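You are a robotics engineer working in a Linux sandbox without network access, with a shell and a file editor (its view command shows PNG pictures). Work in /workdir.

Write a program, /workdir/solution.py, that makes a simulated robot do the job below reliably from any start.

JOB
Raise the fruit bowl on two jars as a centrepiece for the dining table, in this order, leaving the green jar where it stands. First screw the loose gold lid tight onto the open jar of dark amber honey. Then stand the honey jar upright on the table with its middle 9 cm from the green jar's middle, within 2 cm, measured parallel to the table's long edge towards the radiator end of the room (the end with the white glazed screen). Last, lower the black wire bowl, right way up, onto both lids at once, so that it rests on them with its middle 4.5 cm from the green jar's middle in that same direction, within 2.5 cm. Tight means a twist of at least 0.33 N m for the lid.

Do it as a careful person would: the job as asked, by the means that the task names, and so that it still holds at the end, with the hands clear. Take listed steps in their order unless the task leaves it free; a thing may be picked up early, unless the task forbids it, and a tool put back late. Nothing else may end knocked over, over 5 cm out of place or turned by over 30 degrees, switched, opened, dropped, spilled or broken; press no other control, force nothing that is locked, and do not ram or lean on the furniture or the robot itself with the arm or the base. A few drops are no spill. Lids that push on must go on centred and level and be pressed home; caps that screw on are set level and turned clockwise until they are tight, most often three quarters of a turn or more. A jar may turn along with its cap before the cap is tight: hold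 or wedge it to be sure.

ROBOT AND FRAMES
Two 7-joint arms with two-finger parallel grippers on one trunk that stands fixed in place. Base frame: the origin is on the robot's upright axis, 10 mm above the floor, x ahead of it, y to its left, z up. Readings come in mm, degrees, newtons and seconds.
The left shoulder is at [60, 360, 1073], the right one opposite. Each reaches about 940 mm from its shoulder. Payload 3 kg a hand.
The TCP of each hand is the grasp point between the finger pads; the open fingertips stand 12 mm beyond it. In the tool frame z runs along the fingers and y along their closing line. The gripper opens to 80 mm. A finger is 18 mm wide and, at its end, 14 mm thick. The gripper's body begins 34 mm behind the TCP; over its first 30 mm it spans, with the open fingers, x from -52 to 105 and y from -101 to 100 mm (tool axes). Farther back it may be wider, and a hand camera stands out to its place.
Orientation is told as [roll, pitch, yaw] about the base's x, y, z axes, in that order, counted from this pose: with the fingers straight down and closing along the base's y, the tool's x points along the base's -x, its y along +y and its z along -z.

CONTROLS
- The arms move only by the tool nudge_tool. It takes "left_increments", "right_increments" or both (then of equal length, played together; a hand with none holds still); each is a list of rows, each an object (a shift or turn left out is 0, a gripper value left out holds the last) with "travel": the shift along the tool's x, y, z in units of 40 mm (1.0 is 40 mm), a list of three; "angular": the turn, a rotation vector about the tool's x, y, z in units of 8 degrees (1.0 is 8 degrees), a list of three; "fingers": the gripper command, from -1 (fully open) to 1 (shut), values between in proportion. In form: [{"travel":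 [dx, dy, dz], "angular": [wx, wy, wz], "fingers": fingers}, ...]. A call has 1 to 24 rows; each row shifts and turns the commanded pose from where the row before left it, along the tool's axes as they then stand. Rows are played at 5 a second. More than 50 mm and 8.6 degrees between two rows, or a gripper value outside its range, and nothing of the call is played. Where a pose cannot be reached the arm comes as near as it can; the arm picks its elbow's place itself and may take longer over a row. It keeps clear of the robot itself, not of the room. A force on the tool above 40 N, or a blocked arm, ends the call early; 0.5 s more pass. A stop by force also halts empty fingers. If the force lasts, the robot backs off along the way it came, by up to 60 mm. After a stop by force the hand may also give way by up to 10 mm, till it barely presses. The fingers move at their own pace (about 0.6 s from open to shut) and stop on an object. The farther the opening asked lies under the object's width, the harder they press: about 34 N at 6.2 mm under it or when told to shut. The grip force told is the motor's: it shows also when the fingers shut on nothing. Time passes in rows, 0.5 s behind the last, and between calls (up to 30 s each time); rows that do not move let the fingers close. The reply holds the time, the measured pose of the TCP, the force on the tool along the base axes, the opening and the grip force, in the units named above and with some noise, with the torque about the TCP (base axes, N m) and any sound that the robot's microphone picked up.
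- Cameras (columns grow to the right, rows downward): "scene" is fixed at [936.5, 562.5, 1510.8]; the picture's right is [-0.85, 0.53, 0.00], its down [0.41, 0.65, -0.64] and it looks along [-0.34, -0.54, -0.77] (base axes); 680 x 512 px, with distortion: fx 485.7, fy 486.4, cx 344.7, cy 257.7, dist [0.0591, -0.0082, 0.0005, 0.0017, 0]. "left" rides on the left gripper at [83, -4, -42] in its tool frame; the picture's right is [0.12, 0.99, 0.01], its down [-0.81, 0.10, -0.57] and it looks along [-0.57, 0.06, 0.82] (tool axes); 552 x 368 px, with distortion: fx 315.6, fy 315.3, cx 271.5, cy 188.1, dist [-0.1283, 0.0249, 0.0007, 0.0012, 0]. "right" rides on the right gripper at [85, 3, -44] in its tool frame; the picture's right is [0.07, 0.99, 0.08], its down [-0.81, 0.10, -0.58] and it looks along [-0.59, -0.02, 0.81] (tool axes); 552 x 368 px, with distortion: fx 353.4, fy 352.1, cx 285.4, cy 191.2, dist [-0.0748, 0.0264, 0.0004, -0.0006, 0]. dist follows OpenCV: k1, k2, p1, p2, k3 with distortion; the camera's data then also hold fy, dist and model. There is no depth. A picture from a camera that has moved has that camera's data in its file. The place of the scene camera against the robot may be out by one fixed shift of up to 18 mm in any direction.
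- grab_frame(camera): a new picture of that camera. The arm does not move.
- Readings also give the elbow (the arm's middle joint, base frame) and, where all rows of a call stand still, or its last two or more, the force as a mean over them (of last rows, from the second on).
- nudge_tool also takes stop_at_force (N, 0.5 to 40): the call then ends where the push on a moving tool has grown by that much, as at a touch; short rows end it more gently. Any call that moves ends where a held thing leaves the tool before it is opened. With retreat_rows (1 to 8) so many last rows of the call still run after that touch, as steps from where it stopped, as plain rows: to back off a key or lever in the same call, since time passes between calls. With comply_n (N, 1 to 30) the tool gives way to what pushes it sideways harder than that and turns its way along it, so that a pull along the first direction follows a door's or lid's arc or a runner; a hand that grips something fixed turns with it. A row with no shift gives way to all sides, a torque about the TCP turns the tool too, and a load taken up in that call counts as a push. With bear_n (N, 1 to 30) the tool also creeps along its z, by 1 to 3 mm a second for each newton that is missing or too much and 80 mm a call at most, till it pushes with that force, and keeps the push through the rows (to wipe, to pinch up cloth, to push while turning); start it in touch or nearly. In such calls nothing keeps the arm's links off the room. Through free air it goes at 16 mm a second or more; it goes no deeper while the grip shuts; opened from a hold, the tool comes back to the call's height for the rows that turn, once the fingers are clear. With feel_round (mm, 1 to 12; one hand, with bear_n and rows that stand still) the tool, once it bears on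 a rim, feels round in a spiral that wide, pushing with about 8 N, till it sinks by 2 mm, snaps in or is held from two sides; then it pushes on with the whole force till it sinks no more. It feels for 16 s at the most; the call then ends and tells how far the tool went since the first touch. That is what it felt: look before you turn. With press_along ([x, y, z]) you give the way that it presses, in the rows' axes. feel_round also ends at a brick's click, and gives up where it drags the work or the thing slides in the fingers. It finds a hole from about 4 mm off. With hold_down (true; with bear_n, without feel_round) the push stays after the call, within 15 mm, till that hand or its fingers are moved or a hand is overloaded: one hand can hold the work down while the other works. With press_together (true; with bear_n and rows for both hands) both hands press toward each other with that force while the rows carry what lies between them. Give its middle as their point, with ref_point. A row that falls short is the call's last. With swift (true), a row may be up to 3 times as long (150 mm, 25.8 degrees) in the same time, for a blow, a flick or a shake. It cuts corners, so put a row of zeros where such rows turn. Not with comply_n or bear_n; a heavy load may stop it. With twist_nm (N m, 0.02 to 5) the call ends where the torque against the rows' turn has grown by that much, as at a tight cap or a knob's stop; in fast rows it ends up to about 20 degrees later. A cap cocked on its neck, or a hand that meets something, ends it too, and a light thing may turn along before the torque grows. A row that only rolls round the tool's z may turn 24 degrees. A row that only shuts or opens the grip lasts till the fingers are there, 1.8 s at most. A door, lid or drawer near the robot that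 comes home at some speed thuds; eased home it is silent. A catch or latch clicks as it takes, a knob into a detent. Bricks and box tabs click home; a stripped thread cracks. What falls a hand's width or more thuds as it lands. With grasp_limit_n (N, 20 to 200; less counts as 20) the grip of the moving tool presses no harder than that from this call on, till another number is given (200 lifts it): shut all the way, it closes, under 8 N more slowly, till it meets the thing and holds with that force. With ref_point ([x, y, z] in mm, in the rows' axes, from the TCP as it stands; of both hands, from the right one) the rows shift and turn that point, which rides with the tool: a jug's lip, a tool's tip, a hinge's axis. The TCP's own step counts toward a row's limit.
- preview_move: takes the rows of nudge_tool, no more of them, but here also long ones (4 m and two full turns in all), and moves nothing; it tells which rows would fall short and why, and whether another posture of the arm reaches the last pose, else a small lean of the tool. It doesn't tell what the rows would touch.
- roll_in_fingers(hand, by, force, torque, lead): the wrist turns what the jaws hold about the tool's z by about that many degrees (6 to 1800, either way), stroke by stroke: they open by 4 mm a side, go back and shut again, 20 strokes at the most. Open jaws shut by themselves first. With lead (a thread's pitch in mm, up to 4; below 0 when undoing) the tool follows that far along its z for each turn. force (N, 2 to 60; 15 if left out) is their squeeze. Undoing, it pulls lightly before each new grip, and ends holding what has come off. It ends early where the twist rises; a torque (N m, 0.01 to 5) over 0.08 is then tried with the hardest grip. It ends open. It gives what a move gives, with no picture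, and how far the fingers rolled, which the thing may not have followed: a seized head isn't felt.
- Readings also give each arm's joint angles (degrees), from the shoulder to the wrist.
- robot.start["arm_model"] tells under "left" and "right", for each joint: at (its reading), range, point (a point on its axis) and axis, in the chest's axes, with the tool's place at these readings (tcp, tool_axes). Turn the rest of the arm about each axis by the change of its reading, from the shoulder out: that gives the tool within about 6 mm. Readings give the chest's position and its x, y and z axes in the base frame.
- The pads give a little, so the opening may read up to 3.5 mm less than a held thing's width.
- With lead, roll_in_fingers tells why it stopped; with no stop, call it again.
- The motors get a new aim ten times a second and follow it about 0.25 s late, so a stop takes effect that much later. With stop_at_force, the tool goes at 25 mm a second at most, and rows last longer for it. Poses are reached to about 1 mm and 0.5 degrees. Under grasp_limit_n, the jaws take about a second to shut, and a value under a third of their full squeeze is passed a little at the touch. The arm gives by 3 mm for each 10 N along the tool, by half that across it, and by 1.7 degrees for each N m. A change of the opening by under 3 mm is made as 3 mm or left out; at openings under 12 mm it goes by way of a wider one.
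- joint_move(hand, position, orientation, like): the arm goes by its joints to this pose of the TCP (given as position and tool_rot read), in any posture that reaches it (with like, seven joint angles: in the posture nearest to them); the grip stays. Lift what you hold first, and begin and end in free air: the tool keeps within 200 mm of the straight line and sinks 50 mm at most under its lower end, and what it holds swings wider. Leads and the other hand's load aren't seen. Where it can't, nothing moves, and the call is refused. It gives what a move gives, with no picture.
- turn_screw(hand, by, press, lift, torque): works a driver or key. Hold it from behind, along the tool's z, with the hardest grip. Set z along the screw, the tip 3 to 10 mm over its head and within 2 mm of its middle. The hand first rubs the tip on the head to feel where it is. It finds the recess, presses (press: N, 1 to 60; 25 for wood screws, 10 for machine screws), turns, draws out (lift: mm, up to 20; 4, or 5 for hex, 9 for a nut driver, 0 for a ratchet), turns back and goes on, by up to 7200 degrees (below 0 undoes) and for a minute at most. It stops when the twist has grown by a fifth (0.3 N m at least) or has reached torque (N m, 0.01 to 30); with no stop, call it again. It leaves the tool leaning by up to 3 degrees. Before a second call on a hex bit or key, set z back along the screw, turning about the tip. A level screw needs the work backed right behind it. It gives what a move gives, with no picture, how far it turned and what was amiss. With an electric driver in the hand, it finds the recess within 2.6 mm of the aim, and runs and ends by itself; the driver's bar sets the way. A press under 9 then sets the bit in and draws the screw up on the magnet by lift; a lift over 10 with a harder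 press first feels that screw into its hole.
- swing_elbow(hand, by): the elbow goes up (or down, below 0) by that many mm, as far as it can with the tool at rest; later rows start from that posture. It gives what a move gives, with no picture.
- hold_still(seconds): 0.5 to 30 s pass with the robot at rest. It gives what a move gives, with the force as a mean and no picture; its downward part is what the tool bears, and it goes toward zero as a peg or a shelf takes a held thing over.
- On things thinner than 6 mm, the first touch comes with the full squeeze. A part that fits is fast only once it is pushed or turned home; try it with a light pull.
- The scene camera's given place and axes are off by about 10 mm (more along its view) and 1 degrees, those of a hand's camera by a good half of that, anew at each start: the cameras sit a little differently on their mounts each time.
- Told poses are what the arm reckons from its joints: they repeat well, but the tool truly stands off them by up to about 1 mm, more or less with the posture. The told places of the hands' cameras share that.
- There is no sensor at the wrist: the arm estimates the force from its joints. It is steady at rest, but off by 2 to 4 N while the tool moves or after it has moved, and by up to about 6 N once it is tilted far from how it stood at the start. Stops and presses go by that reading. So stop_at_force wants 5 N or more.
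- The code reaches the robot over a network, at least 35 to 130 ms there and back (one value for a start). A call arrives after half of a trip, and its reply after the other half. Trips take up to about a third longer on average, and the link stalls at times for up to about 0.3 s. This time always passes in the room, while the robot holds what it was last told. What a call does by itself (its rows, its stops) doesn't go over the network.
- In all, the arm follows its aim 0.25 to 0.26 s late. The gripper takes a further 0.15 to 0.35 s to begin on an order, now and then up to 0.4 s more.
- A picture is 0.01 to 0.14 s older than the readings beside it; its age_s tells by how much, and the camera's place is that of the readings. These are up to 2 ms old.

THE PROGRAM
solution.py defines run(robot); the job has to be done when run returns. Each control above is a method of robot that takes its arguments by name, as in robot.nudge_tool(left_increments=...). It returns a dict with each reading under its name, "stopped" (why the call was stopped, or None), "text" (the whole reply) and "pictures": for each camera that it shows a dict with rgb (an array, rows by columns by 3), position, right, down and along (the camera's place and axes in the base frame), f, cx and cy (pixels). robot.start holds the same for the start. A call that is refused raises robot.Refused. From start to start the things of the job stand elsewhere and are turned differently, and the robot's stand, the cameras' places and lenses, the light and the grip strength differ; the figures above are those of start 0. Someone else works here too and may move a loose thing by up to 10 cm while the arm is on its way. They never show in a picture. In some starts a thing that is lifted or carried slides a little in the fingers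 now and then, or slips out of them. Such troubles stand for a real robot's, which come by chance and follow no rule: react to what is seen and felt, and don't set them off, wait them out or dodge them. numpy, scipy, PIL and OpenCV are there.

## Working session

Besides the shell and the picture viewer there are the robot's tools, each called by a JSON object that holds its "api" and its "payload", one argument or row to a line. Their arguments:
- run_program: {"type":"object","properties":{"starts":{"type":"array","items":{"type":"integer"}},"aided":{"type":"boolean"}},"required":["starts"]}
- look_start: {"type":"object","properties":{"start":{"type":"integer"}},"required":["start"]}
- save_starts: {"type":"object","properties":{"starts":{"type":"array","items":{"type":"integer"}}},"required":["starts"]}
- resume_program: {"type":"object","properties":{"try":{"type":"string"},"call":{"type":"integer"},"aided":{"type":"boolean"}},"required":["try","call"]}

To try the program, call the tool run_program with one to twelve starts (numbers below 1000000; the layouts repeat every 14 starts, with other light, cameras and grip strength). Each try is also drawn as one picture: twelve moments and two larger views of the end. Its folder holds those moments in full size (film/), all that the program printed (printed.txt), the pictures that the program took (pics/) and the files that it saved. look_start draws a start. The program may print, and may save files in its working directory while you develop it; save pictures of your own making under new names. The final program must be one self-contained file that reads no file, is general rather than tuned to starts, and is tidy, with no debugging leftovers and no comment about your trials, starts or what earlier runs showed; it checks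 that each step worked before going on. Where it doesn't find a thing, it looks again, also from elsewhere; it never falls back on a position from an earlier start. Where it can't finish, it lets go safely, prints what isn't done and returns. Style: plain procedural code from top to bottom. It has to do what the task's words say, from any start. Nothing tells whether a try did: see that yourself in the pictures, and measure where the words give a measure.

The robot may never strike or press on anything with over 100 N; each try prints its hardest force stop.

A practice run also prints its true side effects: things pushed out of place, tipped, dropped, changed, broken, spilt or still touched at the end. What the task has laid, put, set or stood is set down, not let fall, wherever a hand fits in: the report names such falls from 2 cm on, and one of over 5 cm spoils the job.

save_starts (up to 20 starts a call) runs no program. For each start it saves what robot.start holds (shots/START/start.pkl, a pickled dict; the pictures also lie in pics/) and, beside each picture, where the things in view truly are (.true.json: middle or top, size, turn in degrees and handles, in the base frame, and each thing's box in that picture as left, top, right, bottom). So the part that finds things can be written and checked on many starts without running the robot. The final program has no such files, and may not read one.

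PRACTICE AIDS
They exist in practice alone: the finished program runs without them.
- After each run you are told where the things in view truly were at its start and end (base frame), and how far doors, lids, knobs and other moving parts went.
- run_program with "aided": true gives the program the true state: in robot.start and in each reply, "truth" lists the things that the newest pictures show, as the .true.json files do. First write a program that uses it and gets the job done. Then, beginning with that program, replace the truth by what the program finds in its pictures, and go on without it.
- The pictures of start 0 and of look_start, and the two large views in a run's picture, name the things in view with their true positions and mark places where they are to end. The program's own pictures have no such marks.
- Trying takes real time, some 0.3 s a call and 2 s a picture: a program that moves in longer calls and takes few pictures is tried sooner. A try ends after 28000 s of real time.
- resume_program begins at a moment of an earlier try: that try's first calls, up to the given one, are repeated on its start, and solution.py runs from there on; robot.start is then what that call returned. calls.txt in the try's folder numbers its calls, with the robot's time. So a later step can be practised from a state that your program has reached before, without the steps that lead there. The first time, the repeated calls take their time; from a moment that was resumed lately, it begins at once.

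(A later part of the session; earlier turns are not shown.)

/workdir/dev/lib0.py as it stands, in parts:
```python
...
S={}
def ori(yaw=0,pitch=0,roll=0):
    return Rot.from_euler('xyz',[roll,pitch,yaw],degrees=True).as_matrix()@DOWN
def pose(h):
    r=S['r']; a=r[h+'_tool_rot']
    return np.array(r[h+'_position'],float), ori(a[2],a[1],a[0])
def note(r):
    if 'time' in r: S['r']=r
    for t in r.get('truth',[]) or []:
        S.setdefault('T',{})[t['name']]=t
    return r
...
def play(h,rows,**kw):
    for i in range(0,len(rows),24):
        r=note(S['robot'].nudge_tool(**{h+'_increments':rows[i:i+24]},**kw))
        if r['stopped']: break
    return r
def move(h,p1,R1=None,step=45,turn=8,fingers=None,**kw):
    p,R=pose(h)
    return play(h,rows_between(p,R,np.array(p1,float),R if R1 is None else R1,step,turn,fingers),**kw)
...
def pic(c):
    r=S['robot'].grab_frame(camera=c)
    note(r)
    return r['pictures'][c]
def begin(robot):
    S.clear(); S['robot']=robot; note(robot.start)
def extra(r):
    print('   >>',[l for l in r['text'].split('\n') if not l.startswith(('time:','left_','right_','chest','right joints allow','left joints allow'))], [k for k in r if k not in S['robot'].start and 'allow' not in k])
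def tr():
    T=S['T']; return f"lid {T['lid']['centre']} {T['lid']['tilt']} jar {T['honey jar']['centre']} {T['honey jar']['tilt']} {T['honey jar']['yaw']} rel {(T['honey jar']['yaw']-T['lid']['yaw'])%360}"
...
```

View /workdir/tmp/a.png

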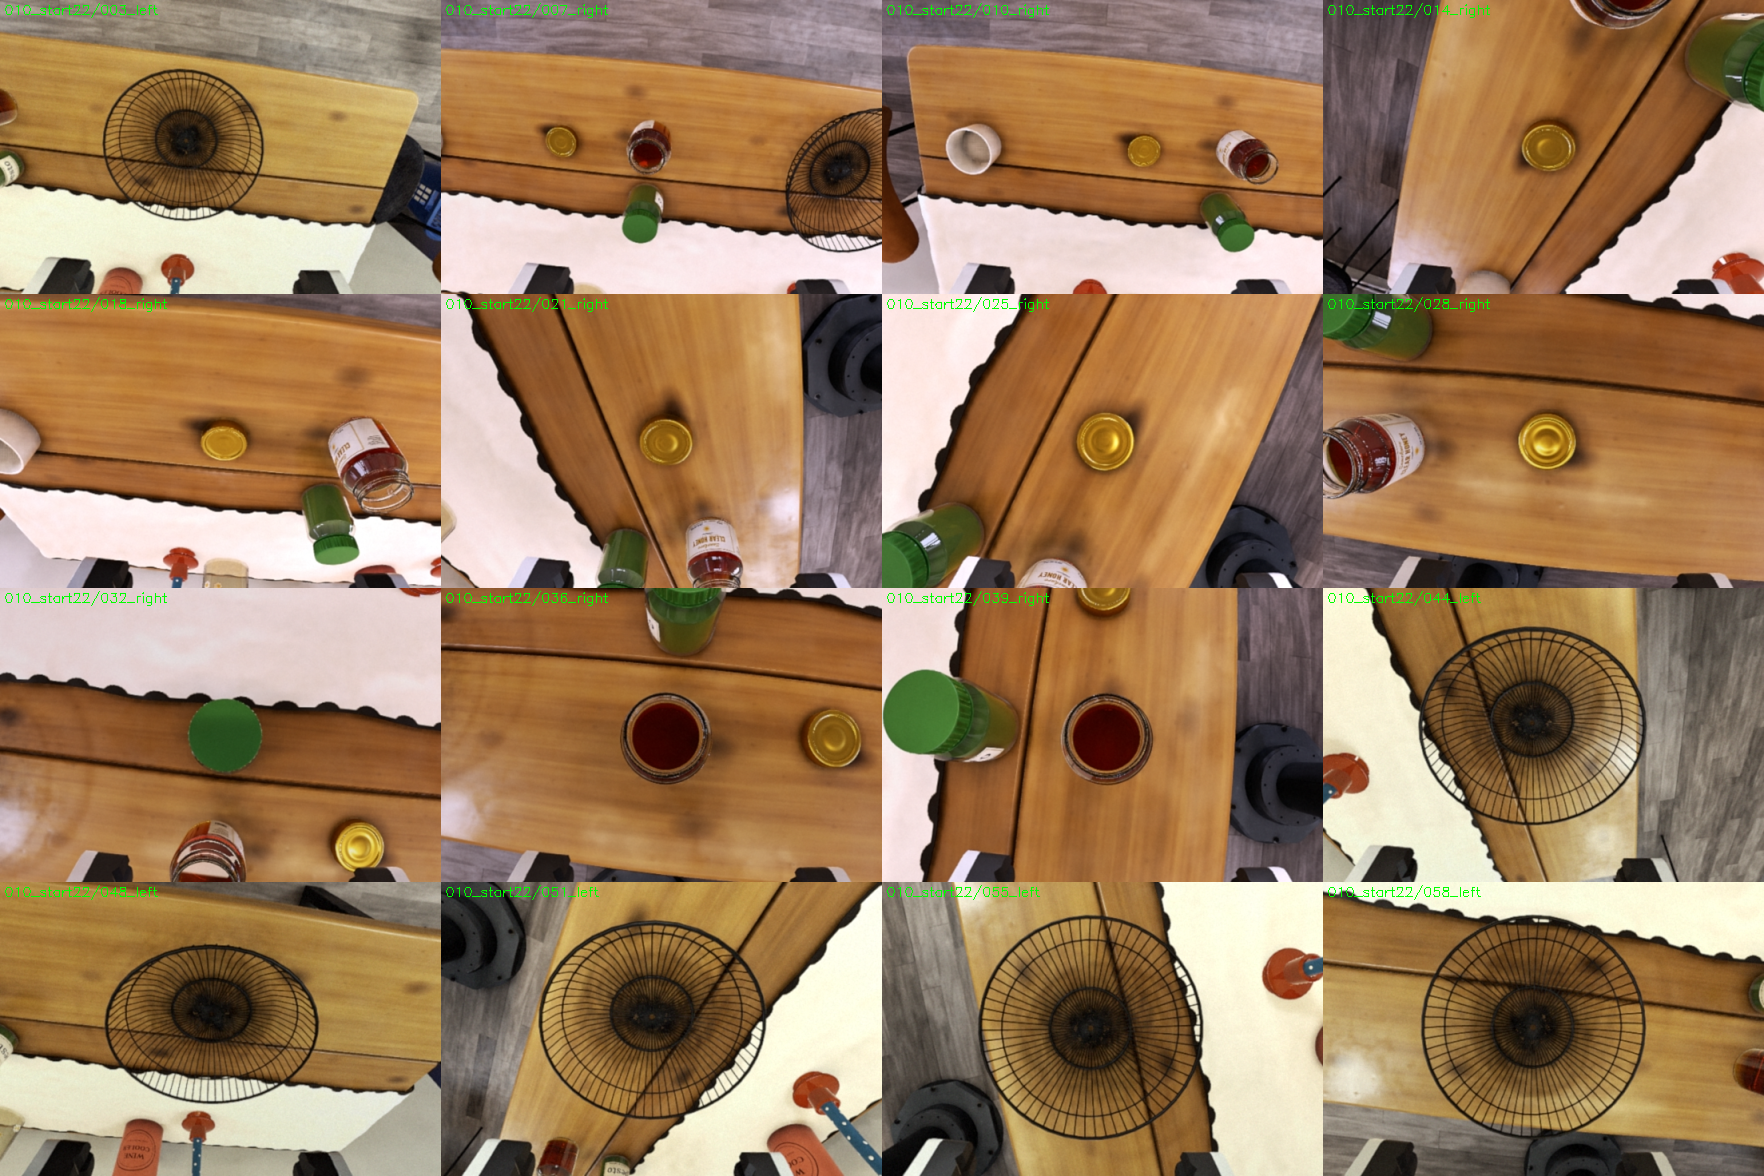

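{"api": "run_program", "payload": {
  "starts": [26,27,28,29,30,31,32,33],
  "aided": true
}}

```text
start 26: the program ran to its end; ended at 61 s after 49 calls; force stops 0; side effects: none; picture: runs/011_start26/film.png
truly, at the start (base frame, mm): honey jar middle [571.0, -208.0, 775.0], turned 65.0 degrees; dining table top [689.0, 21.0, 727.0], turned 177.0 degrees; wire fruit bowl middle [662.0, 199.0, 763.0], turned 87.0 degrees; lid middle [685.0, -249.0, 734.0], turned 177.0 degrees; ramekin middle [644.0, -499.0, 749.0], turned -170.0 degrees; jar of pesto middle [789.0, -19.0, 777.0], turned 177.0 degrees
truly, at the end (base frame, mm): honey jar middle [571.0, -208.0, 775.0], turned 65.0 degrees; dining table top [689.0, 21.0, 727.0], turned 177.0 degrees; wire fruit bowl middle [662.0, 199.0, 763.0], turned 87.0 degrees; jar of pesto middle [789.0, -19.0, 777.0], turned 177.0 degrees; ramekin middle [644.0, -499.0, 749.0], turned -170.0 degrees; spotted candle middle [1032.0, 279.0, 871.0], turned 177.0 degrees; lid middle [685.0, -249.0, 734.0], turned 177.0 degrees

start 27: the program ran to its end; ended at 58 s after 49 calls; force stops 0; side effects: none; picture: runs/011_start27/film.png
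truly, at the start (base frame, mm): honey jar middle [654.0, -65.0, 782.0], turned -96.0 degrees; dining table top [693.0, 36.0, 734.0], turned -179.0 degrees; wire fruit bowl middle [747.0, 422.0, 771.0], turned 140.0 degrees; jar of pesto middle [750.0, 110.0, 784.0], turned -179.0 degrees; lid middle [710.0, -234.0, 741.0], turned -179.0 degrees
truly, at the end (base frame, mm): honey jar middle [654.0, -65.0, 782.0], turned -96.0 degrees; dining table top [693.0, 36.0, 734.0], turned -179.0 degrees; wire fruit bowl middle [747.0, 422.0, 771.0], turned 140.0 degrees; spotted candle middle [1017.0, 318.0, 879.0], turned -179.0 degrees; ramekin middle [686.0, -454.0, 757.0], turned 146.0 degrees; amber candlestick middle [1017.0, 318.0, 764.0], turned -179.0 degrees; jar of pesto middle [750.0, 110.0, 784.0], turned -179.0 degrees; lid middle [710.0, -234.0, 741.0], turned -179.0 degrees

start 28: the program ran to its end; ended at 56 s after 49 calls; force stops 0; side effects: none; picture: runs/011_start28/film.png
truly, at the start (base frame, mm): honey jar middle [660.0, -70.0, 773.0], turned 165.0 degrees; dining table top [665.0, 36.0, 725.0], turned -175.0 degrees; wire fruit bowl middle [660.0, 212.0, 762.0], turned -73.0 degrees; lid middle [698.0, -232.0, 732.0], turned -175.0 degrees; jar of pesto middle [728.0, 28.0, 775.0], turned -175.0 degrees
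truly, at the end (base frame, mm): honey jar middle [660.0, -70.0, 773.0], turned 165.0 degrees; dining table top [665.0, 36.0, 725.0], turned -175.0 degrees; wire fruit bowl middle [660.0, 212.0, 762.0], turned -73.0 degrees; jar of pesto middle [728.0, 28.0, 775.0], turned -175.0 degrees; spotted candle middle [971.0, 338.0, 870.0], turned -175.0 degrees; amber candlestick middle [971.0, 338.0, 755.0], turned -175.0 degrees; lid middle [698.0, -232.0, 732.0], turned -175.0 degrees; table runner middle [990.0, 63.0, 725.0], its own corners [[1091.0, 826.0, 696.0], [767.0, 795.0, 693.0], [884.0, -688.0, 699.0], [1208.0, -666.0, 704.0]], 100% lying open

start 29: the program ran to its end; ended at 55 s after 49 calls; force stops 0; side effects: none; picture: runs/011_start29/film.png
truly, at the start (base frame, mm): honey jar middle [627.0, -80.0, 782.0], turned -3.0 degrees; dining table top [708.0, 71.0, 734.0], turned -173.0 degrees; wire fruit bowl middle [651.0, 412.0, 770.0], turned -172.0 degrees; ramekin middle [733.0, -464.0, 756.0], turned 169.0 degrees; lid middle [749.0, -196.0, 741.0], turned -173.0 degrees; jar of pesto middle [793.0, -35.0, 784.0], turned -173.0 degrees
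truly, at the end (base frame, mm): honey jar middle [627.0, -80.0, 782.0], turned -3.0 degrees; dining table top [708.0, 71.0, 734.0], turned -173.0 degrees; wire fruit bowl middle [651.0, 412.0, 770.0], turned -172.0 degrees; spotted candle middle [1003.0, 383.0, 879.0], turned -173.0 degrees; ramekin middle [733.0, -464.0, 756.0], turned 169.0 degrees; amber candlestick middle [1003.0, 383.0, 764.0], turned -173.0 degrees

start 30: the program ran to its end; ended at 58 s after 49 calls; force stops 0; side effects: none; picture: runs/011_start30/film.png
truly, at the start (base frame, mm): honey jar middle [657.0, -69.0, 783.0], turned -71.0 degrees; dining table top [702.0, 76.0, 735.0], turned -173.0 degrees; wire fruit bowl middle [753.0, 217.0, 772.0], turned -85.0 degrees; lid middle [743.0, -192.0, 742.0], turned -173.0 degrees; jar of pesto middle [819.0, -148.0, 785.0], turned -173.0 degrees
truly, at the end (base frame, mm): honey jar middle [657.0, -69.0, 783.0], turned -71.0 degrees; dining table top [702.0, 76.0, 735.0], turned -173.0 degrees; wire fruit bowl middle [753.0, 217.0, 772.0], turned -85.0 degrees; spotted candle middle [999.0, 386.0, 880.0], turned -173.0 degrees; amber candlestick middle [999.0, 386.0, 765.0], turned -173.0 degrees; terracotta wine cooler middle [1098.0, 262.0, 826.0], turned -78.0 degrees; table runner middle [1025.0, 113.0, 735.0], its own corners [[1103.0, 877.0, 706.0], [781.0, 836.0, 703.0], [943.0, -642.0, 709.0], [1267.0, -610.0, 713.0]], 100% lying open; jar of pesto middle [819.0, -148.0, 785.0], turned -173.0 degrees

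start 31: the program ran to its end; ended at 56 s after 49 calls; force stops 0; side effects: none; picture: runs/011_start31/film.png
truly, at the start (base frame, mm): honey jar middle [534.0, -283.0, 776.0], turned 5.0 degrees; dining table top [653.0, -53.0, 728.0], turned 178.0 degrees; wire fruit bowl middle [770.0, 172.0, 765.0], turned 2.0 degrees; lid middle [653.0, -324.0, 735.0], turned 178.0 degrees; jar of pesto middle [687.0, -133.0, 778.0], turned 178.0 degrees
truly, at the end (base frame, mm): honey jar middle [534.0, -283.0, 776.0], turned 5.0 degrees; dining table top [653.0, -53.0, 728.0], turned 178.0 degrees; wire fruit bowl middle [770.0, 172.0, 765.0], turned 2.0 degrees; spotted candle middle [993.0, 209.0, 873.0], turned 178.0 degrees; amber candlestick middle [993.0, 209.0, 758.0], turned 178.0 degrees; lid middle [653.0, -324.0, 735.0], turned 178.0 degrees; terracotta wine cooler middle [1073.0, 71.0, 817.0], turned -87.0 degrees; jar of pesto middle [687.0, -133.0, 778.0], turned 178.0 degrees; table runner middle [978.0, -66.0, 728.0], its own corners [[1170.0, 679.0, 699.0], [846.0, 687.0, 695.0], [783.0, -799.0, 702.0], [1107.0, -816.0, 706.0]], 100% lying open; ramekin middle [633.0, -624.0, 750.0], turned 161.0 degrees

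start 32: the program ran to its end; ended at 60 s after 49 calls; force stops 0; side effects: none; picture: runs/011_start32/film.png
truly, at the start (base frame, mm): honey jar middle [570.0, 21.0, 786.0], turned -108.0 degrees; dining table top [676.0, 60.0, 738.0], turned 180.0 degrees; wire fruit bowl middle [710.0, 298.0, 774.0], turned -83.0 degrees; lid middle [686.0, -210.0, 745.0], turned 180.0 degrees; ramekin middle [676.0, -440.0, 760.0], turned 130.0 degrees; jar of pesto middle [724.0, 27.0, 788.0], turned 180.0 degrees
truly, at the end (base frame, mm): honey jar middle [570.0, 21.0, 786.0], turned -108.0 degrees; dining table top [676.0, 60.0, 738.0], turned 180.0 degrees; wire fruit bowl middle [710.0, 298.0, 774.0], turned -83.0 degrees; spotted candle middle [1006.0, 335.0, 883.0], turned 180.0 degrees; jar of pesto middle [724.0, 27.0, 788.0], turned 180.0 degrees; ramekin middle [676.0, -440.0, 760.0], turned 130.0 degrees; amber candlestick middle [1006.0, 335.0, 768.0], turned 180.0 degrees; lid middle [686.0, -210.0, 745.0], turned 180.0 degrees

start 33: the program ran to its end; ended at 61 s after 49 calls; force stops 0; side effects: none; picture: runs/011_start33/film.png
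truly, at the start (base frame, mm): honey jar middle [669.0, -111.0, 780.0], turned -104.0 degrees; dining table top [696.0, 28.0, 732.0], turned -176.0 degrees; wire fruit bowl middle [777.0, 388.0, 770.0], turned -86.0 degrees; lid middle [723.0, -241.0, 739.0], turned -176.0 degrees; jar of pesto middle [758.0, -86.0, 782.0], turned -176.0 degrees
truly, at the end (base frame, mm): honey jar middle [669.0, -111.0, 780.0], turned -104.0 degrees; dining table top [696.0, 28.0, 732.0], turned -176.0 degrees; wire fruit bowl middle [777.0, 388.0, 770.0], turned -86.0 degrees; spotted candle middle [1008.0, 323.0, 877.0], turned -176.0 degrees; amber candlestick middle [1008.0, 323.0, 763.0], turned -176.0 degrees; terracotta wine cooler middle [1101.0, 194.0, 824.0], turned -81.0 degrees; lid middle [723.0, -241.0, 739.0], turned -176.0 degrees
```

```bash
cd /workdir; cat > dev/v0.py <<'EOF'
import cv2, numpy as np, pickle, glob, time
from scipy.optimize import least_squares
from scipy.spatial.transform import Rotation
np.set_printoptions(precision=2,suppress=True,linewidth=200)

def corrected(picture, fix):
    axes = np.column_stack([picture["right"], picture["down"], picture["along"]])
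    return {"rgb": picture["rgb"], "picture": picture,
            "at": picture["position"] + axes @ fix[:3],
            "axes": axes @ Rotation.from_rotvec(fix[3:6], degrees=True).as_matrix(),
            "lens": np.array([[picture["f"], 0, picture["cx"]], [0, picture.get("fy", picture["f"]), picture["cy"]], [0, 0, 1.0]]),
            "dist": np.asarray(picture.get("dist", np.zeros(5)), float)}

def project(view, points):
    local = (points - view["at"]) @ view["axes"]
    depth = np.maximum(local[..., 2], 1e-3)
    x, y = np.clip(local[..., 0] / depth, -1.4, 1.4), np.clip(local[..., 1] / depth, -1.1, 1.1)
    k1, k2, p1, p2, k3 = view["dist"]
    r2 = x * x + y * y
    gain = 1 + r2 * (k1 + r2 * (k2 + r2 * k3))
    lens = view["lens"]
    u = lens[0, 0] * (x * gain + 2 * p1 * x * y + p2 * (r2 + 2 * x * x)) + lens[0, 2]
    v = lens[1, 1] * (y * gain + p1 * (r2 + 2 * y * y) + 2 * p2 * x * y) + lens[1, 2]
    rows, columns = view["rgb"].shape[:2]
    seen = (local[..., 2] > 5) & (abs(x) < 1.4) & (abs(y) < 1.1) & (u > 1) & (u < columns - 2) & (v > 1) & (v < rows - 2)
    return np.stack([u, v], -1), seen

def sample(image, pixels):
    return cv2.remap(image, pixels.astype(np.float32), None, cv2.INTER_LINEAR, borderMode=cv2.BORDER_REPLICATE)

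def level_grid(x0, x1, y0, y1, z, step):
    x, y = np.meshgrid(np.arange(x0, x1, step), np.arange(y0, y1, step), indexing="ij")
    return np.stack([x, y, np.full(x.shape, float(z))], -1)

def match_table(views, middle, height, reach):
    grid = level_grid(middle[0] - 250, middle[0] + 250, middle[1] - 300, middle[1] + 300, height, 1.0)
    half = 14
    maps = []
    for view in views:
        pixels, seen = project(view, grid)
        grey = np.sqrt(sample(view["rgb"].astype(np.float32).mean(2), pixels))
        seen &= np.linalg.norm(grid - view["at"], axis=-1) < 2.2 * (view["at"][2] - height)
        inside = cv2.erode(seen.astype(np.uint8), np.ones((2 * half + 3,) * 2, np.uint8))
        edge = half + reach + 1
        inside[:edge] = inside[-edge:] = 0
        inside[:, :edge] = inside[:, -edge:] = 0
        maps.append((cv2.GaussianBlur(grey, (0, 0), 1.2) - cv2.GaussianBlur(grey, (0, 0), 5), inside))
    pairs = []
    for i, (first, inside) in enumerate(maps):
        corners = cv2.goodFeaturesToTrack(first, 120, 0.004, 12, mask=inside, blockSize=11)
        for c, r in [] if corners is None else corners[:, 0].astype(int):
            patch = first[r - half:r + half + 1, c - half:c + half + 1]
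            for j, (second, shown) in enumerate(maps):
                if j == i or not shown[r, c]:
                    continue
                span = half + reach
                score = cv2.matchTemplate(second[r - span:r + span + 1, c - span:c + span + 1], patch, cv2.TM_CCOEFF_NORMED)
                a, b = np.unravel_index(score.argmax(), score.shape)
                if score[a, b] < 0.85 or min(a, b) == 0 or max(a, b) == 2 * reach:
                    continue
                s = score[a - 1:a + 2, b - 1:b + 2].astype(float)
                cross = (s[2, 2] + s[0, 0] - s[0, 2] - s[2, 0]) / 4
                bend = -np.array([[s[2, 1] + s[0, 1] - 2 * s[1, 1], cross], [cross, s[1, 2] + s[1, 0] - 2 * s[1, 1]]])
                if np.linalg.eigvalsh(bend)[0] < 0.004:
                    continue
                shift = np.array([a, b]) - reach + np.linalg.solve(bend, [(s[2, 1] - s[0, 1]) / 2, (s[1, 2] - s[1, 0]) / 2])
                weight = np.linalg.cholesky(bend / np.trace(bend)).T
                pairs.append((i, j, (grid[r, c] - views[i]["at"]) @ views[i]["axes"],
                              (grid[r, c] + [*shift, 0] - views[j]["at"]) @ views[j]["axes"], weight))
    return [np.array(column) for column in zip(*pairs)]

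def calibrate(pictures, middle, height):
    guess = np.r_[np.zeros(6), height]
    for reach in (24, 8, 4):
        first, second, first_ray, second_ray, weight = match_table([corrected(p, guess) for p in pictures], middle, guess[6], reach)
        def misfit(x):
            views = [corrected(p, x) for p in pictures]
            at, axes = np.array([v["at"] for v in views]), np.array([v["axes"] for v in views])
            hits = []
            for index, ray in ((first, first_ray), (second, second_ray)):
                way = np.einsum("nij,nj->ni", axes[index], ray)
                hits.append((at[index] + way * ((x[6] - at[index, 2]) / way[:, 2])[:, None])[:, :2])
            return np.r_[np.einsum("nij,nj->ni", weight, hits[0] - hits[1]).ravel(), x[:3] / 20, x[3:6] / 2]
        for scale in (reach / 6, reach / 20):
            guess = least_squares(misfit, guess, loss="cauchy", f_scale=scale).x
        error = np.hypot(*misfit(guess)[:-6].reshape(-1, 2).T)
    return guess, int((error < 0.5).sum()), len(error), np.median(error)
EOF
cat > dev/t_cal.py <<'EOF'
import sys; sys.path.insert(0,'dev')
from v0 import *
C={}
for f in sorted(glob.glob('runs/01[01]_*/data.pkl')):
    out,T=pickle.load(open(f,'rb')); tz=T['dining table']['top'][2]
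    for h,n in (('right','lid'),('left','wire fruit bowl')):
        t=time.time()
        g,*q=calibrate([o[4] for o in out if o[0]==h and o[1] in('cal','survey')],T[n]['centre'],735)
        C[f,h]=g
        print(f[9:16],h,g[:6],'dz %.1f'%(g[6]-tz),np.array(q),'%.1f'%(time.time()-t))
pickle.dump(C,open('tmp/cal.pkl','wb'))
EOF
python3 dev/t_cal.py
```

```text
start20 right [-0.28  2.81 -7.02 -0.06  0.09  0.11] dz 3.2 [353.   635.     0.46] 2.5
start20 left [-1.34 -0.63 -2.71  0.29  0.04  0.24] dz 5.2 [ 96.   239.     0.66] 2.3
start21 right [-0.53 -5.34  5.18  0.24  0.3   0.1 ] dz 3.4 [330.   594.     0.45] 2.2
start21 left [ 3.15 -4.78 16.19 -0.02 -0.23  0.72] dz -6.8 [ 97.   150.     0.27] 2.1
start22 right [ 0.11 -1.4   5.36  0.46 -0.37 -0.55] dz 4.4 [371.   635.     0.41] 2.3
start22 left [-1.05  1.46  6.32 -0.31 -0.43  1.07] dz 7.5 [108.   241.     0.57] 2.3
start23 right [ -5.39  -7.   -11.59  -0.52  -0.08  -0.05] dz 2.3 [455.   731.     0.39] 2.6
start23 left [-3.42  1.    6.1   0.35  0.43  0.64] dz -3.8 [152.   441.     0.94] 2.2
start24 right [ 7.59  0.66  4.77 -0.75 -0.07  0.39] dz 5.9 [115.   274.     0.57] 2.3
start24 left [ 1.11  3.89 -8.36  1.65 -0.19  1.09] dz -3.6 [ 75.   482.     1.31] 2.4
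start25 right [-0.53  0.86  5.98  0.09  0.34 -0.3 ] dz 4.0 [379.  625.    0.4] 2.4
start25 left [-5.48  2.92  0.56  0.84 -0.03 -0.21] dz -0.6 [ 91.   279.     0.71] 2.2
start26 right [ 4.38 -5.82  2.43 -0.07  0.68  0.17] dz 4.0 [390.   549.     0.31] 2.3
start26 left [ 1.3   5.61 -1.15 -0.07 -0.13 -0.16] dz 3.2 [ 63.   151.     0.57] 2.2
start27 right [ -5.94  -2.06 -13.14  -0.52   0.02   0.33] dz 3.0 [323.   669.     0.51] 2.5
start27 left [ 1.14 -3.11 -3.05  0.09  0.21  0.71] dz 0.6 [ 41.  203.    0.8] 2.2
start28 right [ 6.04  4.55  7.08  0.17 -0.    0.25] dz 4.0 [403.   696.     0.42] 2.1
start28 left [ 0.71 -5.88  1.79 -0.18  0.09 -0.34] dz -5.6 [ 69.   122.     0.39] 2.0
start29 right [-0.74  0.91 -5.33 -0.36 -0.4   0.05] dz 5.3 [175.   270.     0.36] 2.0
start29 left [-5.2   1.61 15.57  0.65  0.38  1.41] dz -3.6 [ 33.   186.     1.19] 2.1
start30 right [-4.1   2.16  0.05  0.13  0.37 -0.36] dz 3.6 [168.   305.     0.46] 2.2
start30 left [ 0.94 -4.04 -3.56 -0.16  0.16 -0.09] dz 1.6 [ 21.   135.     0.98] 2.1
start31 right [11.22 -4.29  3.32 -0.21  0.2  -0.18] dz 3.8 [331.   458.     0.34] 2.3
start31 left [ 0.15 24.54 -4.2   3.77  0.14 -2.7 ] dz -4.0 [ 24.   147.     1.46] 2.2
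start32 right [ 3.91 -1.74 -3.54  0.08  0.05 -0.09] dz 3.7 [329.  660.    0.5] 2.1
start32 left [ 4.22  2.12 17.19  0.59 -0.43 -0.62] dz 2.1 [ 91.   335.     0.93] 2.0
start33 right [ 2.33 -2.26  2.36 -0.63 -0.3  -0.4 ] dz 3.4 [302.   582.     0.48] 2.3
start33 left [ 1.6   0.29  9.11 -0.52  0.33 -0.21] dz 4.0 [ 52.   272.     0.96] 2.0
```

```bash
cd /workdir; cat > dev/t_col.py <<'EOF'
import sys; sys.path.insert(0,'dev')
from v0 import *
C=pickle.load(open('tmp/cal.pkl','rb'))
rows=[[],[],[],[]]
for f in sorted(glob.glob('runs/01[01]_*/data.pkl')):
    out,T=pickle.load(open(f,'rb')); tz=T['dining table']['top'][2]
    V=[(o[1],corrected(o[4],C[f,'right'])) for o in out if o[0]=='right']
    def crop(v,n,z,s=48):
        c=T[n]['centre']; im=sample(v['rgb'],project(v,level_grid(c[0]-s,c[0]+s,c[1]-s,c[1]+s,tz+z,s/68))[0]).copy(); return im[:136,:136]
    cal=[v for t,v in V if t=='cal']; ho=[v for t,v in V if t=='honey']; su=[v for t,v in V if t=='survey']
    rows[0].append(crop(su[1],'lid',14)); rows[1].append(crop(cal[1],'lid',14)); rows[2].append(crop(cal[4],'lid',14)); rows[3].append(crop(ho[0],'honey jar',96,36))
    v=su[0]; L=lambda im:np.log(im.reshape(-1,3).astype(float)+8)
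    ab=lambda l:np.c_[l[:,1]-l[:,0],l[:,2]-l[:,1],l[:,0]]
    w=np.median(ab(L(sample(v['rgb'],project(v,level_grid(600,760,-250,100,tz,5))[0]))),0)
    print(f[9:16],'wood',w,*[(n[:4],np.median(ab(L(crop(v,n,z,14))),0)-w) for n,z in (('lid',14),('jar of pesto',100),('honey jar',68))])
cv2.imwrite('tmp/a.png',np.vstack([np.hstack(r) for r in rows])[...,::-1])
EOF
python3 dev/t_col.py | sed 's/array//g'
```

```text
start20 wood [-0.38 -0.84  5.21] ('lid', ([-0.01, -0.52, -0.03])) ('jar ', ([ 0.83, -0.01, -0.8 ])) ('hone', ([-1.45,  0.75, -0.98]))
start21 wood [-0.39 -0.93  5.11] ('lid', ([-0.03, -0.53, -0.08])) ('jar ', ([ 0.81,  0.11, -0.85])) ('hone', ([-1.3 ,  0.7 , -1.05]))
start22 wood [-0.39 -0.66  5.21] ('lid', ([ 0.01, -0.72, -0.22])) ('jar ', ([ 0.88, -0.11, -0.98])) ('hone', ([-1.31,  0.44, -1.1 ]))
start23 wood [-0.38 -0.8   5.35] ('lid', ([-0.03, -0.7 , -0.  ])) ('jar ', ([ 0.84, -0.12, -0.85])) ('hone', ([-1.54,  0.63, -0.77]))
start24 wood [-0.28 -0.76  5.17] ('lid', ([ 0.02, -0.77, -0.1 ])) ('jar ', ([ 0.87, -0.04, -1.04])) ('hone', ([-1.13,  0.35, -1.11]))
start25 wood [-0.36 -0.6   5.24] ('lid', ([-0.01, -0.49, -0.05])) ('jar ', ([ 0.77, -0.15, -1.03])) ('hone', ([-1.41,  0.45, -0.95]))
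start26 wood [-0.27 -0.84  5.27] ('lid', ([ 0.  , -0.76, -0.24])) ('jar ', ([ 0.78,  0.18, -1.07])) ('hone', ([-1.28,  0.4 , -1.13]))
start27 wood [-0.32 -0.69  5.25] ('lid', ([-0.03, -0.56, -0.1 ])) ('jar ', ([ 0.74,  0.09, -0.87])) ('hone', ([-1.25, -0.06, -0.75]))
start28 wood [-0.44 -0.79  5.28] ('lid', ([ 0.02, -0.78, -0.1 ])) ('jar ', ([ 0.95, -0.16, -0.85])) ('hone', ([-1.58,  0.69, -0.96]))
start29 wood [-0.34 -0.52  5.31] ('lid', ([ 0.  , -0.64, -0.06])) ('jar ', ([ 0.83, -0.27, -0.94])) ('hone', ([-1.7 ,  0.89, -1.  ]))
start30 wood [-0.28 -0.62  5.11] ('lid', ([-0.01, -0.28, -0.15])) ('jar ', ([ 0.73, -0.12, -0.84])) ('hone', ([-1.37,  0.82, -0.89]))
start31 wood [-0.27 -0.52  5.02] ('lid', ([ 0.01, -0.76, -0.13])) ('jar ', ([ 0.79, -0.2 , -0.82])) ('hone', ([-1.24,  0.3 , -1.02]))
start32 wood [-0.3  -0.65  5.11] ('lid', ([-0.05, -0.62, -0.21])) ('jar ', ([ 0.8 , -0.05, -0.91])) ('hone', ([-1.53,  0.76, -0.98]))
start33 wood [-0.36 -0.8   5.36] ('lid', ([ 0.02, -0.58, -0.17])) ('jar ', ([ 0.8 ,  0.03, -1.07])) ('hone', ([-1.08,  0.24, -1.15]))
```

View /workdir/tmp/a.png

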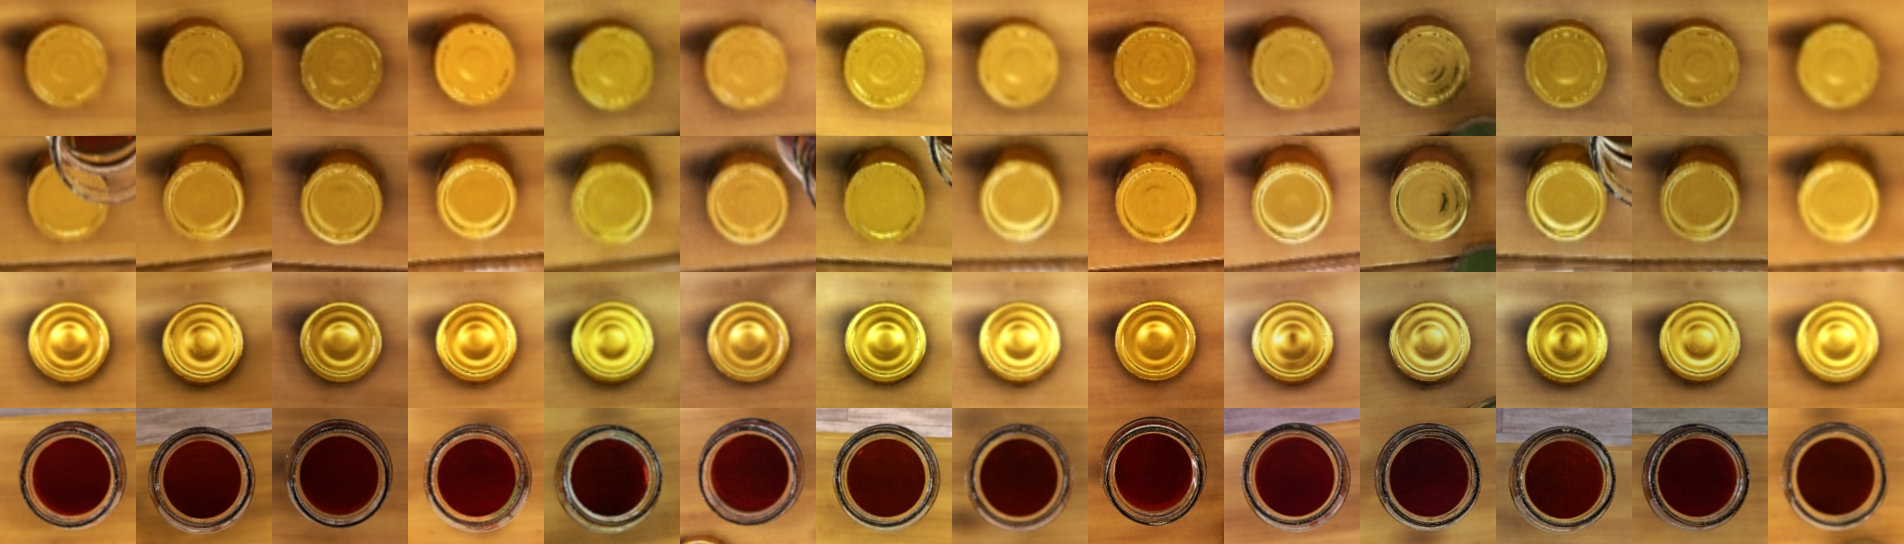

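```bash
cd /workdir; python3 - <<'EOF'
s=open('dev/v0.py').read()
s=s.replace("pairs.append((i, j, (grid","pairs.append(((i * 1000 + r) * 1000 + c, i, j, (grid")
s=s[:s.index('def calibrate')]+'''
def calibrate(pictures, middle, height, prior=0.02):
    guess = np.r_[np.zeros(6), height]
    for reach in (24, 8, 5):
        spot, first, second, first_ray, second_ray, weight = match_table([corrected(p, guess) for p in pictures], middle, guess[6], reach)
        spot = np.unique(spot, return_inverse=True)[1]
        trust = np.ones(len(spot))
        def misfit(x, flatness):
            views = [corrected(p, x) for p in pictures]
            at, axes = np.array([v["at"] for v in views]), np.array([v["axes"] for v in views])
            gap = slope = 0
            for index, ray, sign in ((first, first_ray, 1), (second, second_ray, -1)):
                way = np.einsum("nij,nj->ni", axes[index], ray)
                way = way[:, :2] / way[:, 2:]
                gap = gap + sign * np.einsum("nij,nj->ni", weight, at[index, :2] + way * (x[6] - at[index, 2:]))
                slope = slope + sign * np.einsum("nij,nj->ni", weight, way)
            rise = -np.bincount(spot, trust * (gap * slope).sum(1)) / (np.bincount(spot, trust * (slope * slope).sum(1)) + flatness)
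            return gap + slope * rise[spot, None], rise
        for scale, flatness in ((reach / 5, 1.0), (reach / 10, 0.2), (reach / 16, prior), (reach / 20, prior), (reach / 20, prior)):
            guess = least_squares(lambda x: np.r_[misfit(x, flatness)[0].ravel(), misfit(x, flatness)[1] * flatness ** 0.5, x[:3] / 20, x[3:6] / 2], guess, loss="cauchy", f_scale=scale, max_nfev=25).x
            error = np.hypot(*misfit(guess, flatness)[0].T)
            trust = 1 / (1 + (error / scale / 2) ** 2)
    return guess, int((error < 0.5).sum()), len(error), np.median(error), *np.percentile(misfit(guess,prior)[1],[10,30,50,70,90])

def ring(radius, count=72):
    angle = np.arange(count) * 2 * np.pi / count
    return np.multiply.outer(radius, np.stack([np.cos(angle), np.sin(angle), 0 * angle], -1))

def centre_of_rings(view, centre, inner, outer, reach=5):
    image = cv2.GaussianBlur(np.sqrt(view["rgb"].astype(np.float32)), (0, 0), 0.7)
    rings = ring(np.arange(inner, outer, 0.4))
    def roundness(c):
        step = np.tanh(np.diff(sample(image, project(view, c + rings)[0]), axis=0) / 0.3)
        return (step.mean(1) ** 2).mean()
    best = np.array(centre, float)
    for span, step in ((reach, 0.7), (0.6, 0.15)):
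        tries = best + level_grid(-span, span + 0.01, -span, span + 0.01, 0, step).reshape(-1, 3)
        best = max(tries, key=roundness)
    return best, roundness(best)
'''
open('dev/v0.py','w').write(s)
EOF
cat > dev/t_cal.py <<'EOF'
import sys; sys.path.insert(0,'dev')
from v0 import *
C={}; prior=float(sys.argv[1]); E=[]
for f in sorted(glob.glob('runs/01[01]_*/data.pkl')):
    out,T=pickle.load(open(f,'rb')); tz=T['dining table']['top'][2]
    h,n='right','lid'
    g,*q=calibrate([o[4] for o in out if o[0]==h and o[1] in sys.argv[2:]],T[n]['centre'],738,prior)
    C[f,h]=g
    c=np.r_[T['honey jar']['centre'][:2],tz+93]
    r=[centre_of_rings(corrected(o[4],g),c,20,30) for o in out if o[1]=='honey']
    e=np.r_[(r[0][0]-c)[:2],(r[1][0]-c)[:2]]; E.append(np.r_[e,e[:2]-e[2:],g[6]-tz])
    if len(sys.argv)>5: print(f[9:16],g[:6],'dz %.1f'%(g[6]-tz),np.array(q),e,np.array([x[1] for x in r]))
print(sys.argv[1:],'mean',np.mean(E,0),'sd',np.std(E,0))
pickle.dump(C,open('tmp/cal.pkl','wb'))
EOF
python3 dev/t_cal.py 1 cal survey & python3 dev/t_cal.py 0.003 cal survey; wait; python3 dev/t_cal.py 0.003 cal survey pesto & python3 dev/t_cal.py 0.02 cal survey pesto v; wait
```

```text
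['0.003', 'cal', 'survey'] mean [ 0.1  -0.1  -0.44 -0.12  0.54  0.02  4.36] sd [0.75 0.97 0.82 0.94 1.15 1.01 0.74]
['1', 'cal', 'survey'] mean [ 0.2  -0.17 -0.43 -0.23  0.63  0.06  3.82] sd [0.79 0.97 0.88 0.97 1.28 1.07 0.75]
start20 [-0.54  2.95 -7.2  -0.06  0.13  0.11] dz 3.7 [550.   717.     0.31  -2.38  -0.69  -0.15   1.01   2.82] [0.2  1.6  1.3  0.75] [0.32 0.33]
start21 [-0.54 -5.04  4.86  0.25  0.29  0.11] dz 4.0 [562.   744.     0.3   -4.39  -0.87  -0.07   0.94   2.89] [ 1.3  -1.2  -0.65 -1.65] [0.37 0.34]
start22 [-0.11 -1.22  4.83  0.45 -0.36 -0.51] dz 5.2 [629.   825.     0.31  -2.19  -0.82  -0.05   0.8    3.77] [-0.4  -0.4  -0.25  0.6 ] [0.31 0.33]
start23 [ -4.99  -6.66 -12.78  -0.52  -0.14   0.01] dz 3.2 [698.   915.     0.32  -1.15  -0.53  -0.11   0.61   1.84] [ 0.05 -0.25 -0.95 -1.1 ] [0.4  0.45]
start24 [ 7.56  1.62  4.09 -0.72 -0.08  0.39] dz 7.6 [314.   488.     0.35  -3.27  -0.92  -0.09   1.2    2.77] [-0.5  -1.25 -1.9   0.2 ] [0.36 0.35]
start25 [-0.49  0.92  6.02  0.1   0.34 -0.3 ] dz 4.0 [722.   872.     0.25  -3.29  -0.73  -0.01   0.7    3.43] [-1.5  0.6 -0.1 -0.1] [0.32 0.38]
start26 [ 4.5  -5.52  2.09 -0.06  0.66  0.18] dz 4.5 [618.   714.     0.18  -2.14  -0.59  -0.02   0.8    2.4 ] [0.45 0.6  0.45 0.45] [0.38 0.42]
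start27 [ -6.25  -1.92 -13.94  -0.52   0.07   0.31] dz 3.4 [549.   821.     0.38  -2.42  -0.68  -0.07   0.83   2.45] [ 0.3  -0.8   0.2  -1.65] [0.45 0.49]
start28 [ 6.12  4.7   6.65  0.17 -0.02  0.27] dz 4.6 [752.   917.     0.27  -1.69  -0.62  -0.05   1.1    3.08] [-1.65 -1.5  -0.1   0.6 ] [0.24 0.25]
start29 [-0.77  1.07 -4.99 -0.36 -0.4   0.07] dz 5.9 [324.   420.     0.23  -3.75  -0.68  -0.02   0.66   2.14] [-0.8  0.6 -0.4  1. ] [0.35 0.34]
start30 [-3.91  2.73 -0.79  0.16  0.33 -0.35] dz 4.4 [373.   507.     0.3   -3.38  -0.65  -0.06   0.89   2.69] [ 0.05  0.45 -0.2   0.85] [0.34 0.33]
start31 [11.38 -3.81  2.38 -0.21  0.17 -0.16] dz 4.9 [591.   673.     0.24  -1.65  -0.52  -0.13   0.71   2.56] [ 0.45  0.9  -0.5  -0.1 ] [0.31 0.34]
start32 [ 4.1  -1.66 -3.99  0.08  0.02 -0.07] dz 4.0 [647.   853.     0.32  -3.72  -0.61   0.     0.65   2.02] [ 0.45 -1.65 -1.35 -0.4 ] [0.31 0.32]
start33 [ 2.09 -1.59  1.77 -0.61 -0.28 -0.36] dz 4.8 [626.   880.     0.33  -2.    -0.85  -0.17   0.96   3.38] [-0.5   0.05 -1.8   0.75] [0.51 0.43]
['0.02', 'cal', 'survey', 'pesto', 'v'] mean [-0.15 -0.16 -0.45  0.01  0.3  -0.17  4.59] sd [0.77 0.97 0.83 0.87 1.11 0.98 1.07]
['0.003', 'cal', 'survey', 'pesto'] mean [-0.21 -0.06 -0.42  0.06  0.21 -0.11  4.82] sd [0.75 0.84 0.85 0.88 1.11 0.9  0.99]
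```

```bash
cd /workdir; sed -n 6,14p runs/007_start4/calls.txt | tr '\n' ';'; cat > dev/e7.py <<'EOF'
def run(robot):
    begin(robot); h='right'; note(robot.hold_still(seconds=0.5)); pic(h); T=S['T']; tz=738; R=ori(220); out=[]
    for feel in (0,5):
      for off in ((1.5,0),(0,2.5),(-3.5,0),(0,-5),(7,0)):
        jar=np.array(T['honey jar']['centre']); p=np.array([jar[0]+off[0],jar[1]+off[1],tz+113])
        move(h,p,R,step=10); move(h,p,R,step=10); pic(h); e=np.array(T['lid']['centre'])-T['honey jar']['centre']
        r=play(h,[{}]*10,bear_n=8,**({'feel_round':feel} if feel else {})); pic(h)
        print(feel,off,e[:2],r[h+'_position'][2],r[h+'_wrist_force'],tr()[:-14])
        if feel and off[0]==-3.5: extra(r)
        move(h,np.r_[pose(h)[0][:2],tz+118],R,step=4); pic(h)
    move(h,[520,-150,1000],ori(180)); note(robot.hold_still(seconds=0.5)); out.append((*pose(h),pic(h),dict(T)))
    move('left',[520,150,1090],ori(-90,-55)); note(robot.hold_still(seconds=0.5)); out.append((*pose(h),pic('left')))
    move(h,[520,-150,1000],ori(90)); note(robot.hold_still(seconds=0.5)); out.append((*pose(h),pic('left')))
    pickle.dump(out,open('data.pkl','wb'))
EOF
sed -i 's/\[520,150,1090\]/[520,130,960]/' dev/e7.py; cat dev/lib0.py dev/e7.py > solution.py
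```

```text
6 8.6 s nudge_tool;7 12.1 s nudge_tool;8 15.5 s nudge_tool;9 15.6 s grab_frame;10 16.8 s nudge_tool;11 17.6 s nudge_tool;12 17.7 s grab_frame;13 19.9 s nudge_tool;14 20.0 s grab_frame;
```

{"api": "resume_program", "payload": {
  "try": "007_start4",
  "call": 10,
  "aided": true
}}

```text
start 4: the program ran to its end; ended at 162 s after 81 calls; force stops 1, the hardest at 40 N; side effects: honey jar/cap is still touched; picture: runs/012_start4/film.png
truly, at the start (base frame, mm): honey jar middle [570.0, 21.0, 786.0], turned -108.0 degrees; dining table top [676.0, 60.0, 738.0], turned 180.0 degrees; wire fruit bowl middle [710.0, 298.0, 774.0], turned -83.0 degrees; lid middle [686.0, -210.0, 745.0], turned 180.0 degrees; ramekin middle [676.0, -440.0, 760.0], turned 130.0 degrees; jar of pesto middle [724.0, 27.0, 788.0], turned 180.0 degrees
truly, at the end (base frame, mm): honey jar middle [520.0, -147.0, 950.0], turned 140.0 degrees; dining table top [676.0, 60.0, 738.0], turned 180.0 degrees; wire fruit bowl middle [710.0, 298.0, 774.0], turned -83.0 degrees; lid middle [519.0, -147.0, 997.0], turned -90.0 degrees; jar of pesto middle [724.0, 27.0, 788.0], turned 180.0 degrees; ramekin middle [676.0, -440.0, 760.0], turned 130.0 degrees
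0 (1.5, 0) [0. 1.] 840.7 [3.1, 2.1, 7.7] lid [572.0, 23.0, 834.0] 2 jar [573.0, 24.0, 787.0] 2 -1
0 (0, 2.5) [-1.  4.] 847.4 [1.1, -1.3, 8.7] lid [573.0, 30.0, 841.0] 0 jar [573.0, 25.0, 786.0] 0 -1
0 (-3.5, 0) [-5.  0.] 847.2 [2.3, 0.4, 6.9] lid [569.0, 26.0, 841.0] 0 jar [573.0, 25.0, 786.0] 0 -1
0 (0, -5) [-1. -5.] 847.2 [2.4, -1.3, 8.9] lid [573.0, 21.0, 841.0] 1 jar [573.0, 25.0, 786.0] 0 -1
0 (7, 0) [6. 0.] 847.1 [3.2, 0.4, 9.2] lid [579.0, 26.0, 841.0] 1 jar [573.0, 25.0, 786.0] 0 -1
5 (1.5, 0) [0. 0.] 835.3 [3.3, -5.7, 8.9] lid [567.0, 22.0, 833.0] 0 jar [567.0, 22.0, 786.0] 0 -1
5 (0, 2.5) [0. 0.] 835.4 [0.9, -3.3, 5.0] lid [558.0, 30.0, 834.0] 1 jar [558.0, 29.0, 786.0] 1 -1
5 (-3.5, 0) [0. 0.] 835.5 [0.1, -4.3, 4.7] lid [547.0, 33.0, 834.0] 1 jar [547.0, 33.0, 786.0] 1 -1
   >> ['the right tool went since the first touch: [-5.0, 2.8, 0.1]'] ['left_mean force', 'right_mean force', 'the right tool went since the first touch']
5 (0, -5) [0. 1.] 835.4 [2.1, 0.5, -2.6] lid [545.0, 32.0, 834.0] 1 jar [544.0, 32.0, 786.0] 1 -
5 (7, 0) [0. 0.] 835.5 [3.9, -4.6, 5.4] lid [543.0, 33.0, 833.0] 1 jar [542.0, 32.0, 786.0] 1 -
```

```bash
cd /workdir; cat > dev/t_hand.py <<'EOF'
import sys; sys.path.insert(0,'dev')
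from v0 import *
out=pickle.load(open('runs/012_start4/data.pkl','rb')); ims=[]
for (p,R,c),ax,off in zip(out[1:],(0,1),([0,0,0],[-52,0,0])):
    z,u=np.meshgrid(np.arange(-130,25,.3),np.arange(-125,135,.3),indexing='ij')
    P=p+R@off+u[...,None]*R[:,ax]+z[...,None]*R[:,2]
    im=sample(c['rgb'],project(corrected(c,np.zeros(6)),P)[0]).copy()
    for k in range(-120,135,20): x=int((k+125)/.3); im[::4,x]=(0,255,0); cv2.putText(im,str(k),(x-14,12),0,0.4,(255,0,0))
    for k in range(-120,25,20): y=int((k+130)/.3); im[y,::4]=(0,255,0); cv2.putText(im,str(k),(0,y),0,0.4,(255,0,0))
    ims.append(im)
cv2.imwrite('tmp/a.png',np.hstack(ims)[...,::-1])
p,R,c,_=out[0]; print(R.T@(c['position']-p))
EOF
python3 dev/t_hand.py
```

```text
[ 88.28  -3.45 -45.35]
```

View /workdir/tmp/a.png

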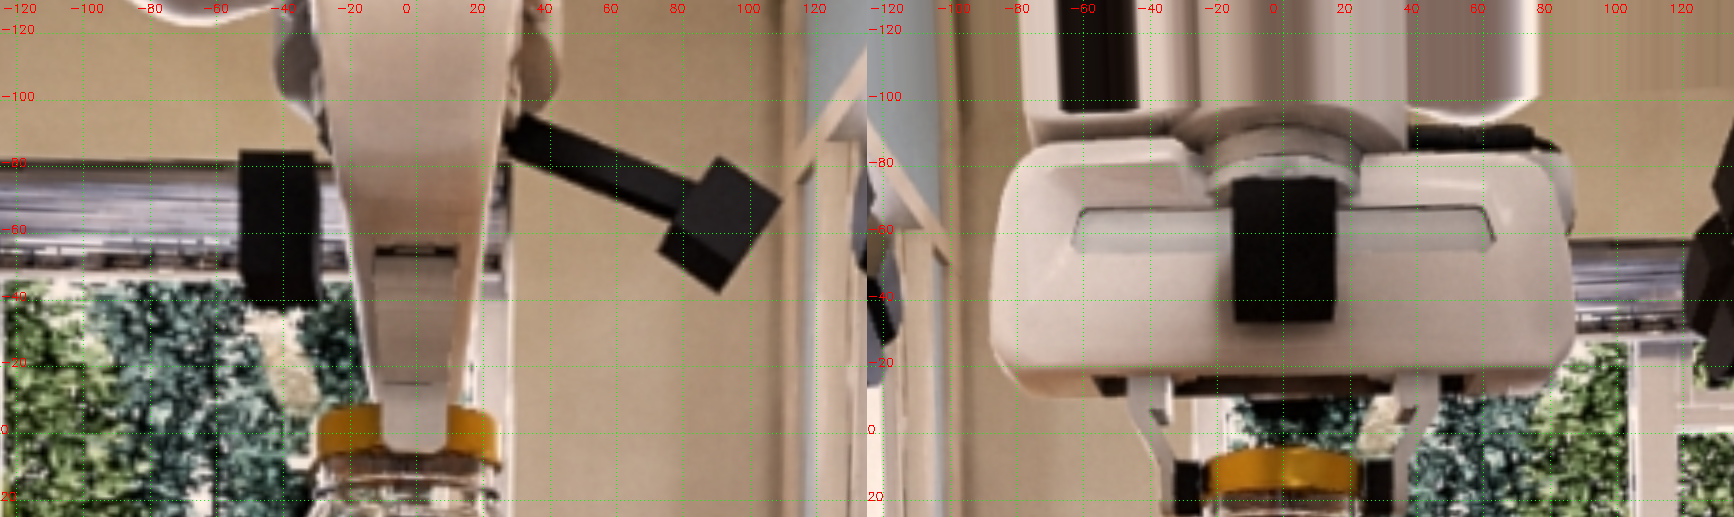

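```bash
cd /workdir; cat > dev/e7.py <<'EOF'
def run(robot):
    begin(robot); h='right'; note(robot.hold_still(seconds=0.5)); pic(h); T=S['T']; tz=738; R=ori(220); out=[]
    for feel,off in ((0,(3.5,0)),(0,(3,0)),(0,(2.5,0)),(0,(2,0)),(0,(0,-3)),(0,(0,-2.5)),(0,(0,-2)),(0,(-2,0)),(0,(-1.5,0)),(5,(0,3.5)),(5,(-3,-2))):
        jar=np.array(T['honey jar']['centre']); p=np.array([jar[0]+off[0],jar[1]+off[1],tz+113])
        move(h,p,R,step=10); move(h,p,R,step=10); out.append((*pose(h),pic(h),dict(T))); e=np.array(T['lid']['centre'])-T['honey jar']['centre']
        r=play(h,[{}]*10,bear_n=8,**({'feel_round':feel} if feel else {})); out.append((*pose(h),pic(h),dict(T)))
        print(feel,off,e[:2],r[h+'_position'][2],tr()[:-14])
        if feel: extra(r)
        move(h,np.r_[pose(h)[0][:2],tz+118],R,step=4); pic(h)
    pickle.dump(out,open('data.pkl','wb'))
EOF
cat dev/lib0.py dev/e7.py > solution.py
```

```text
(no output)
```

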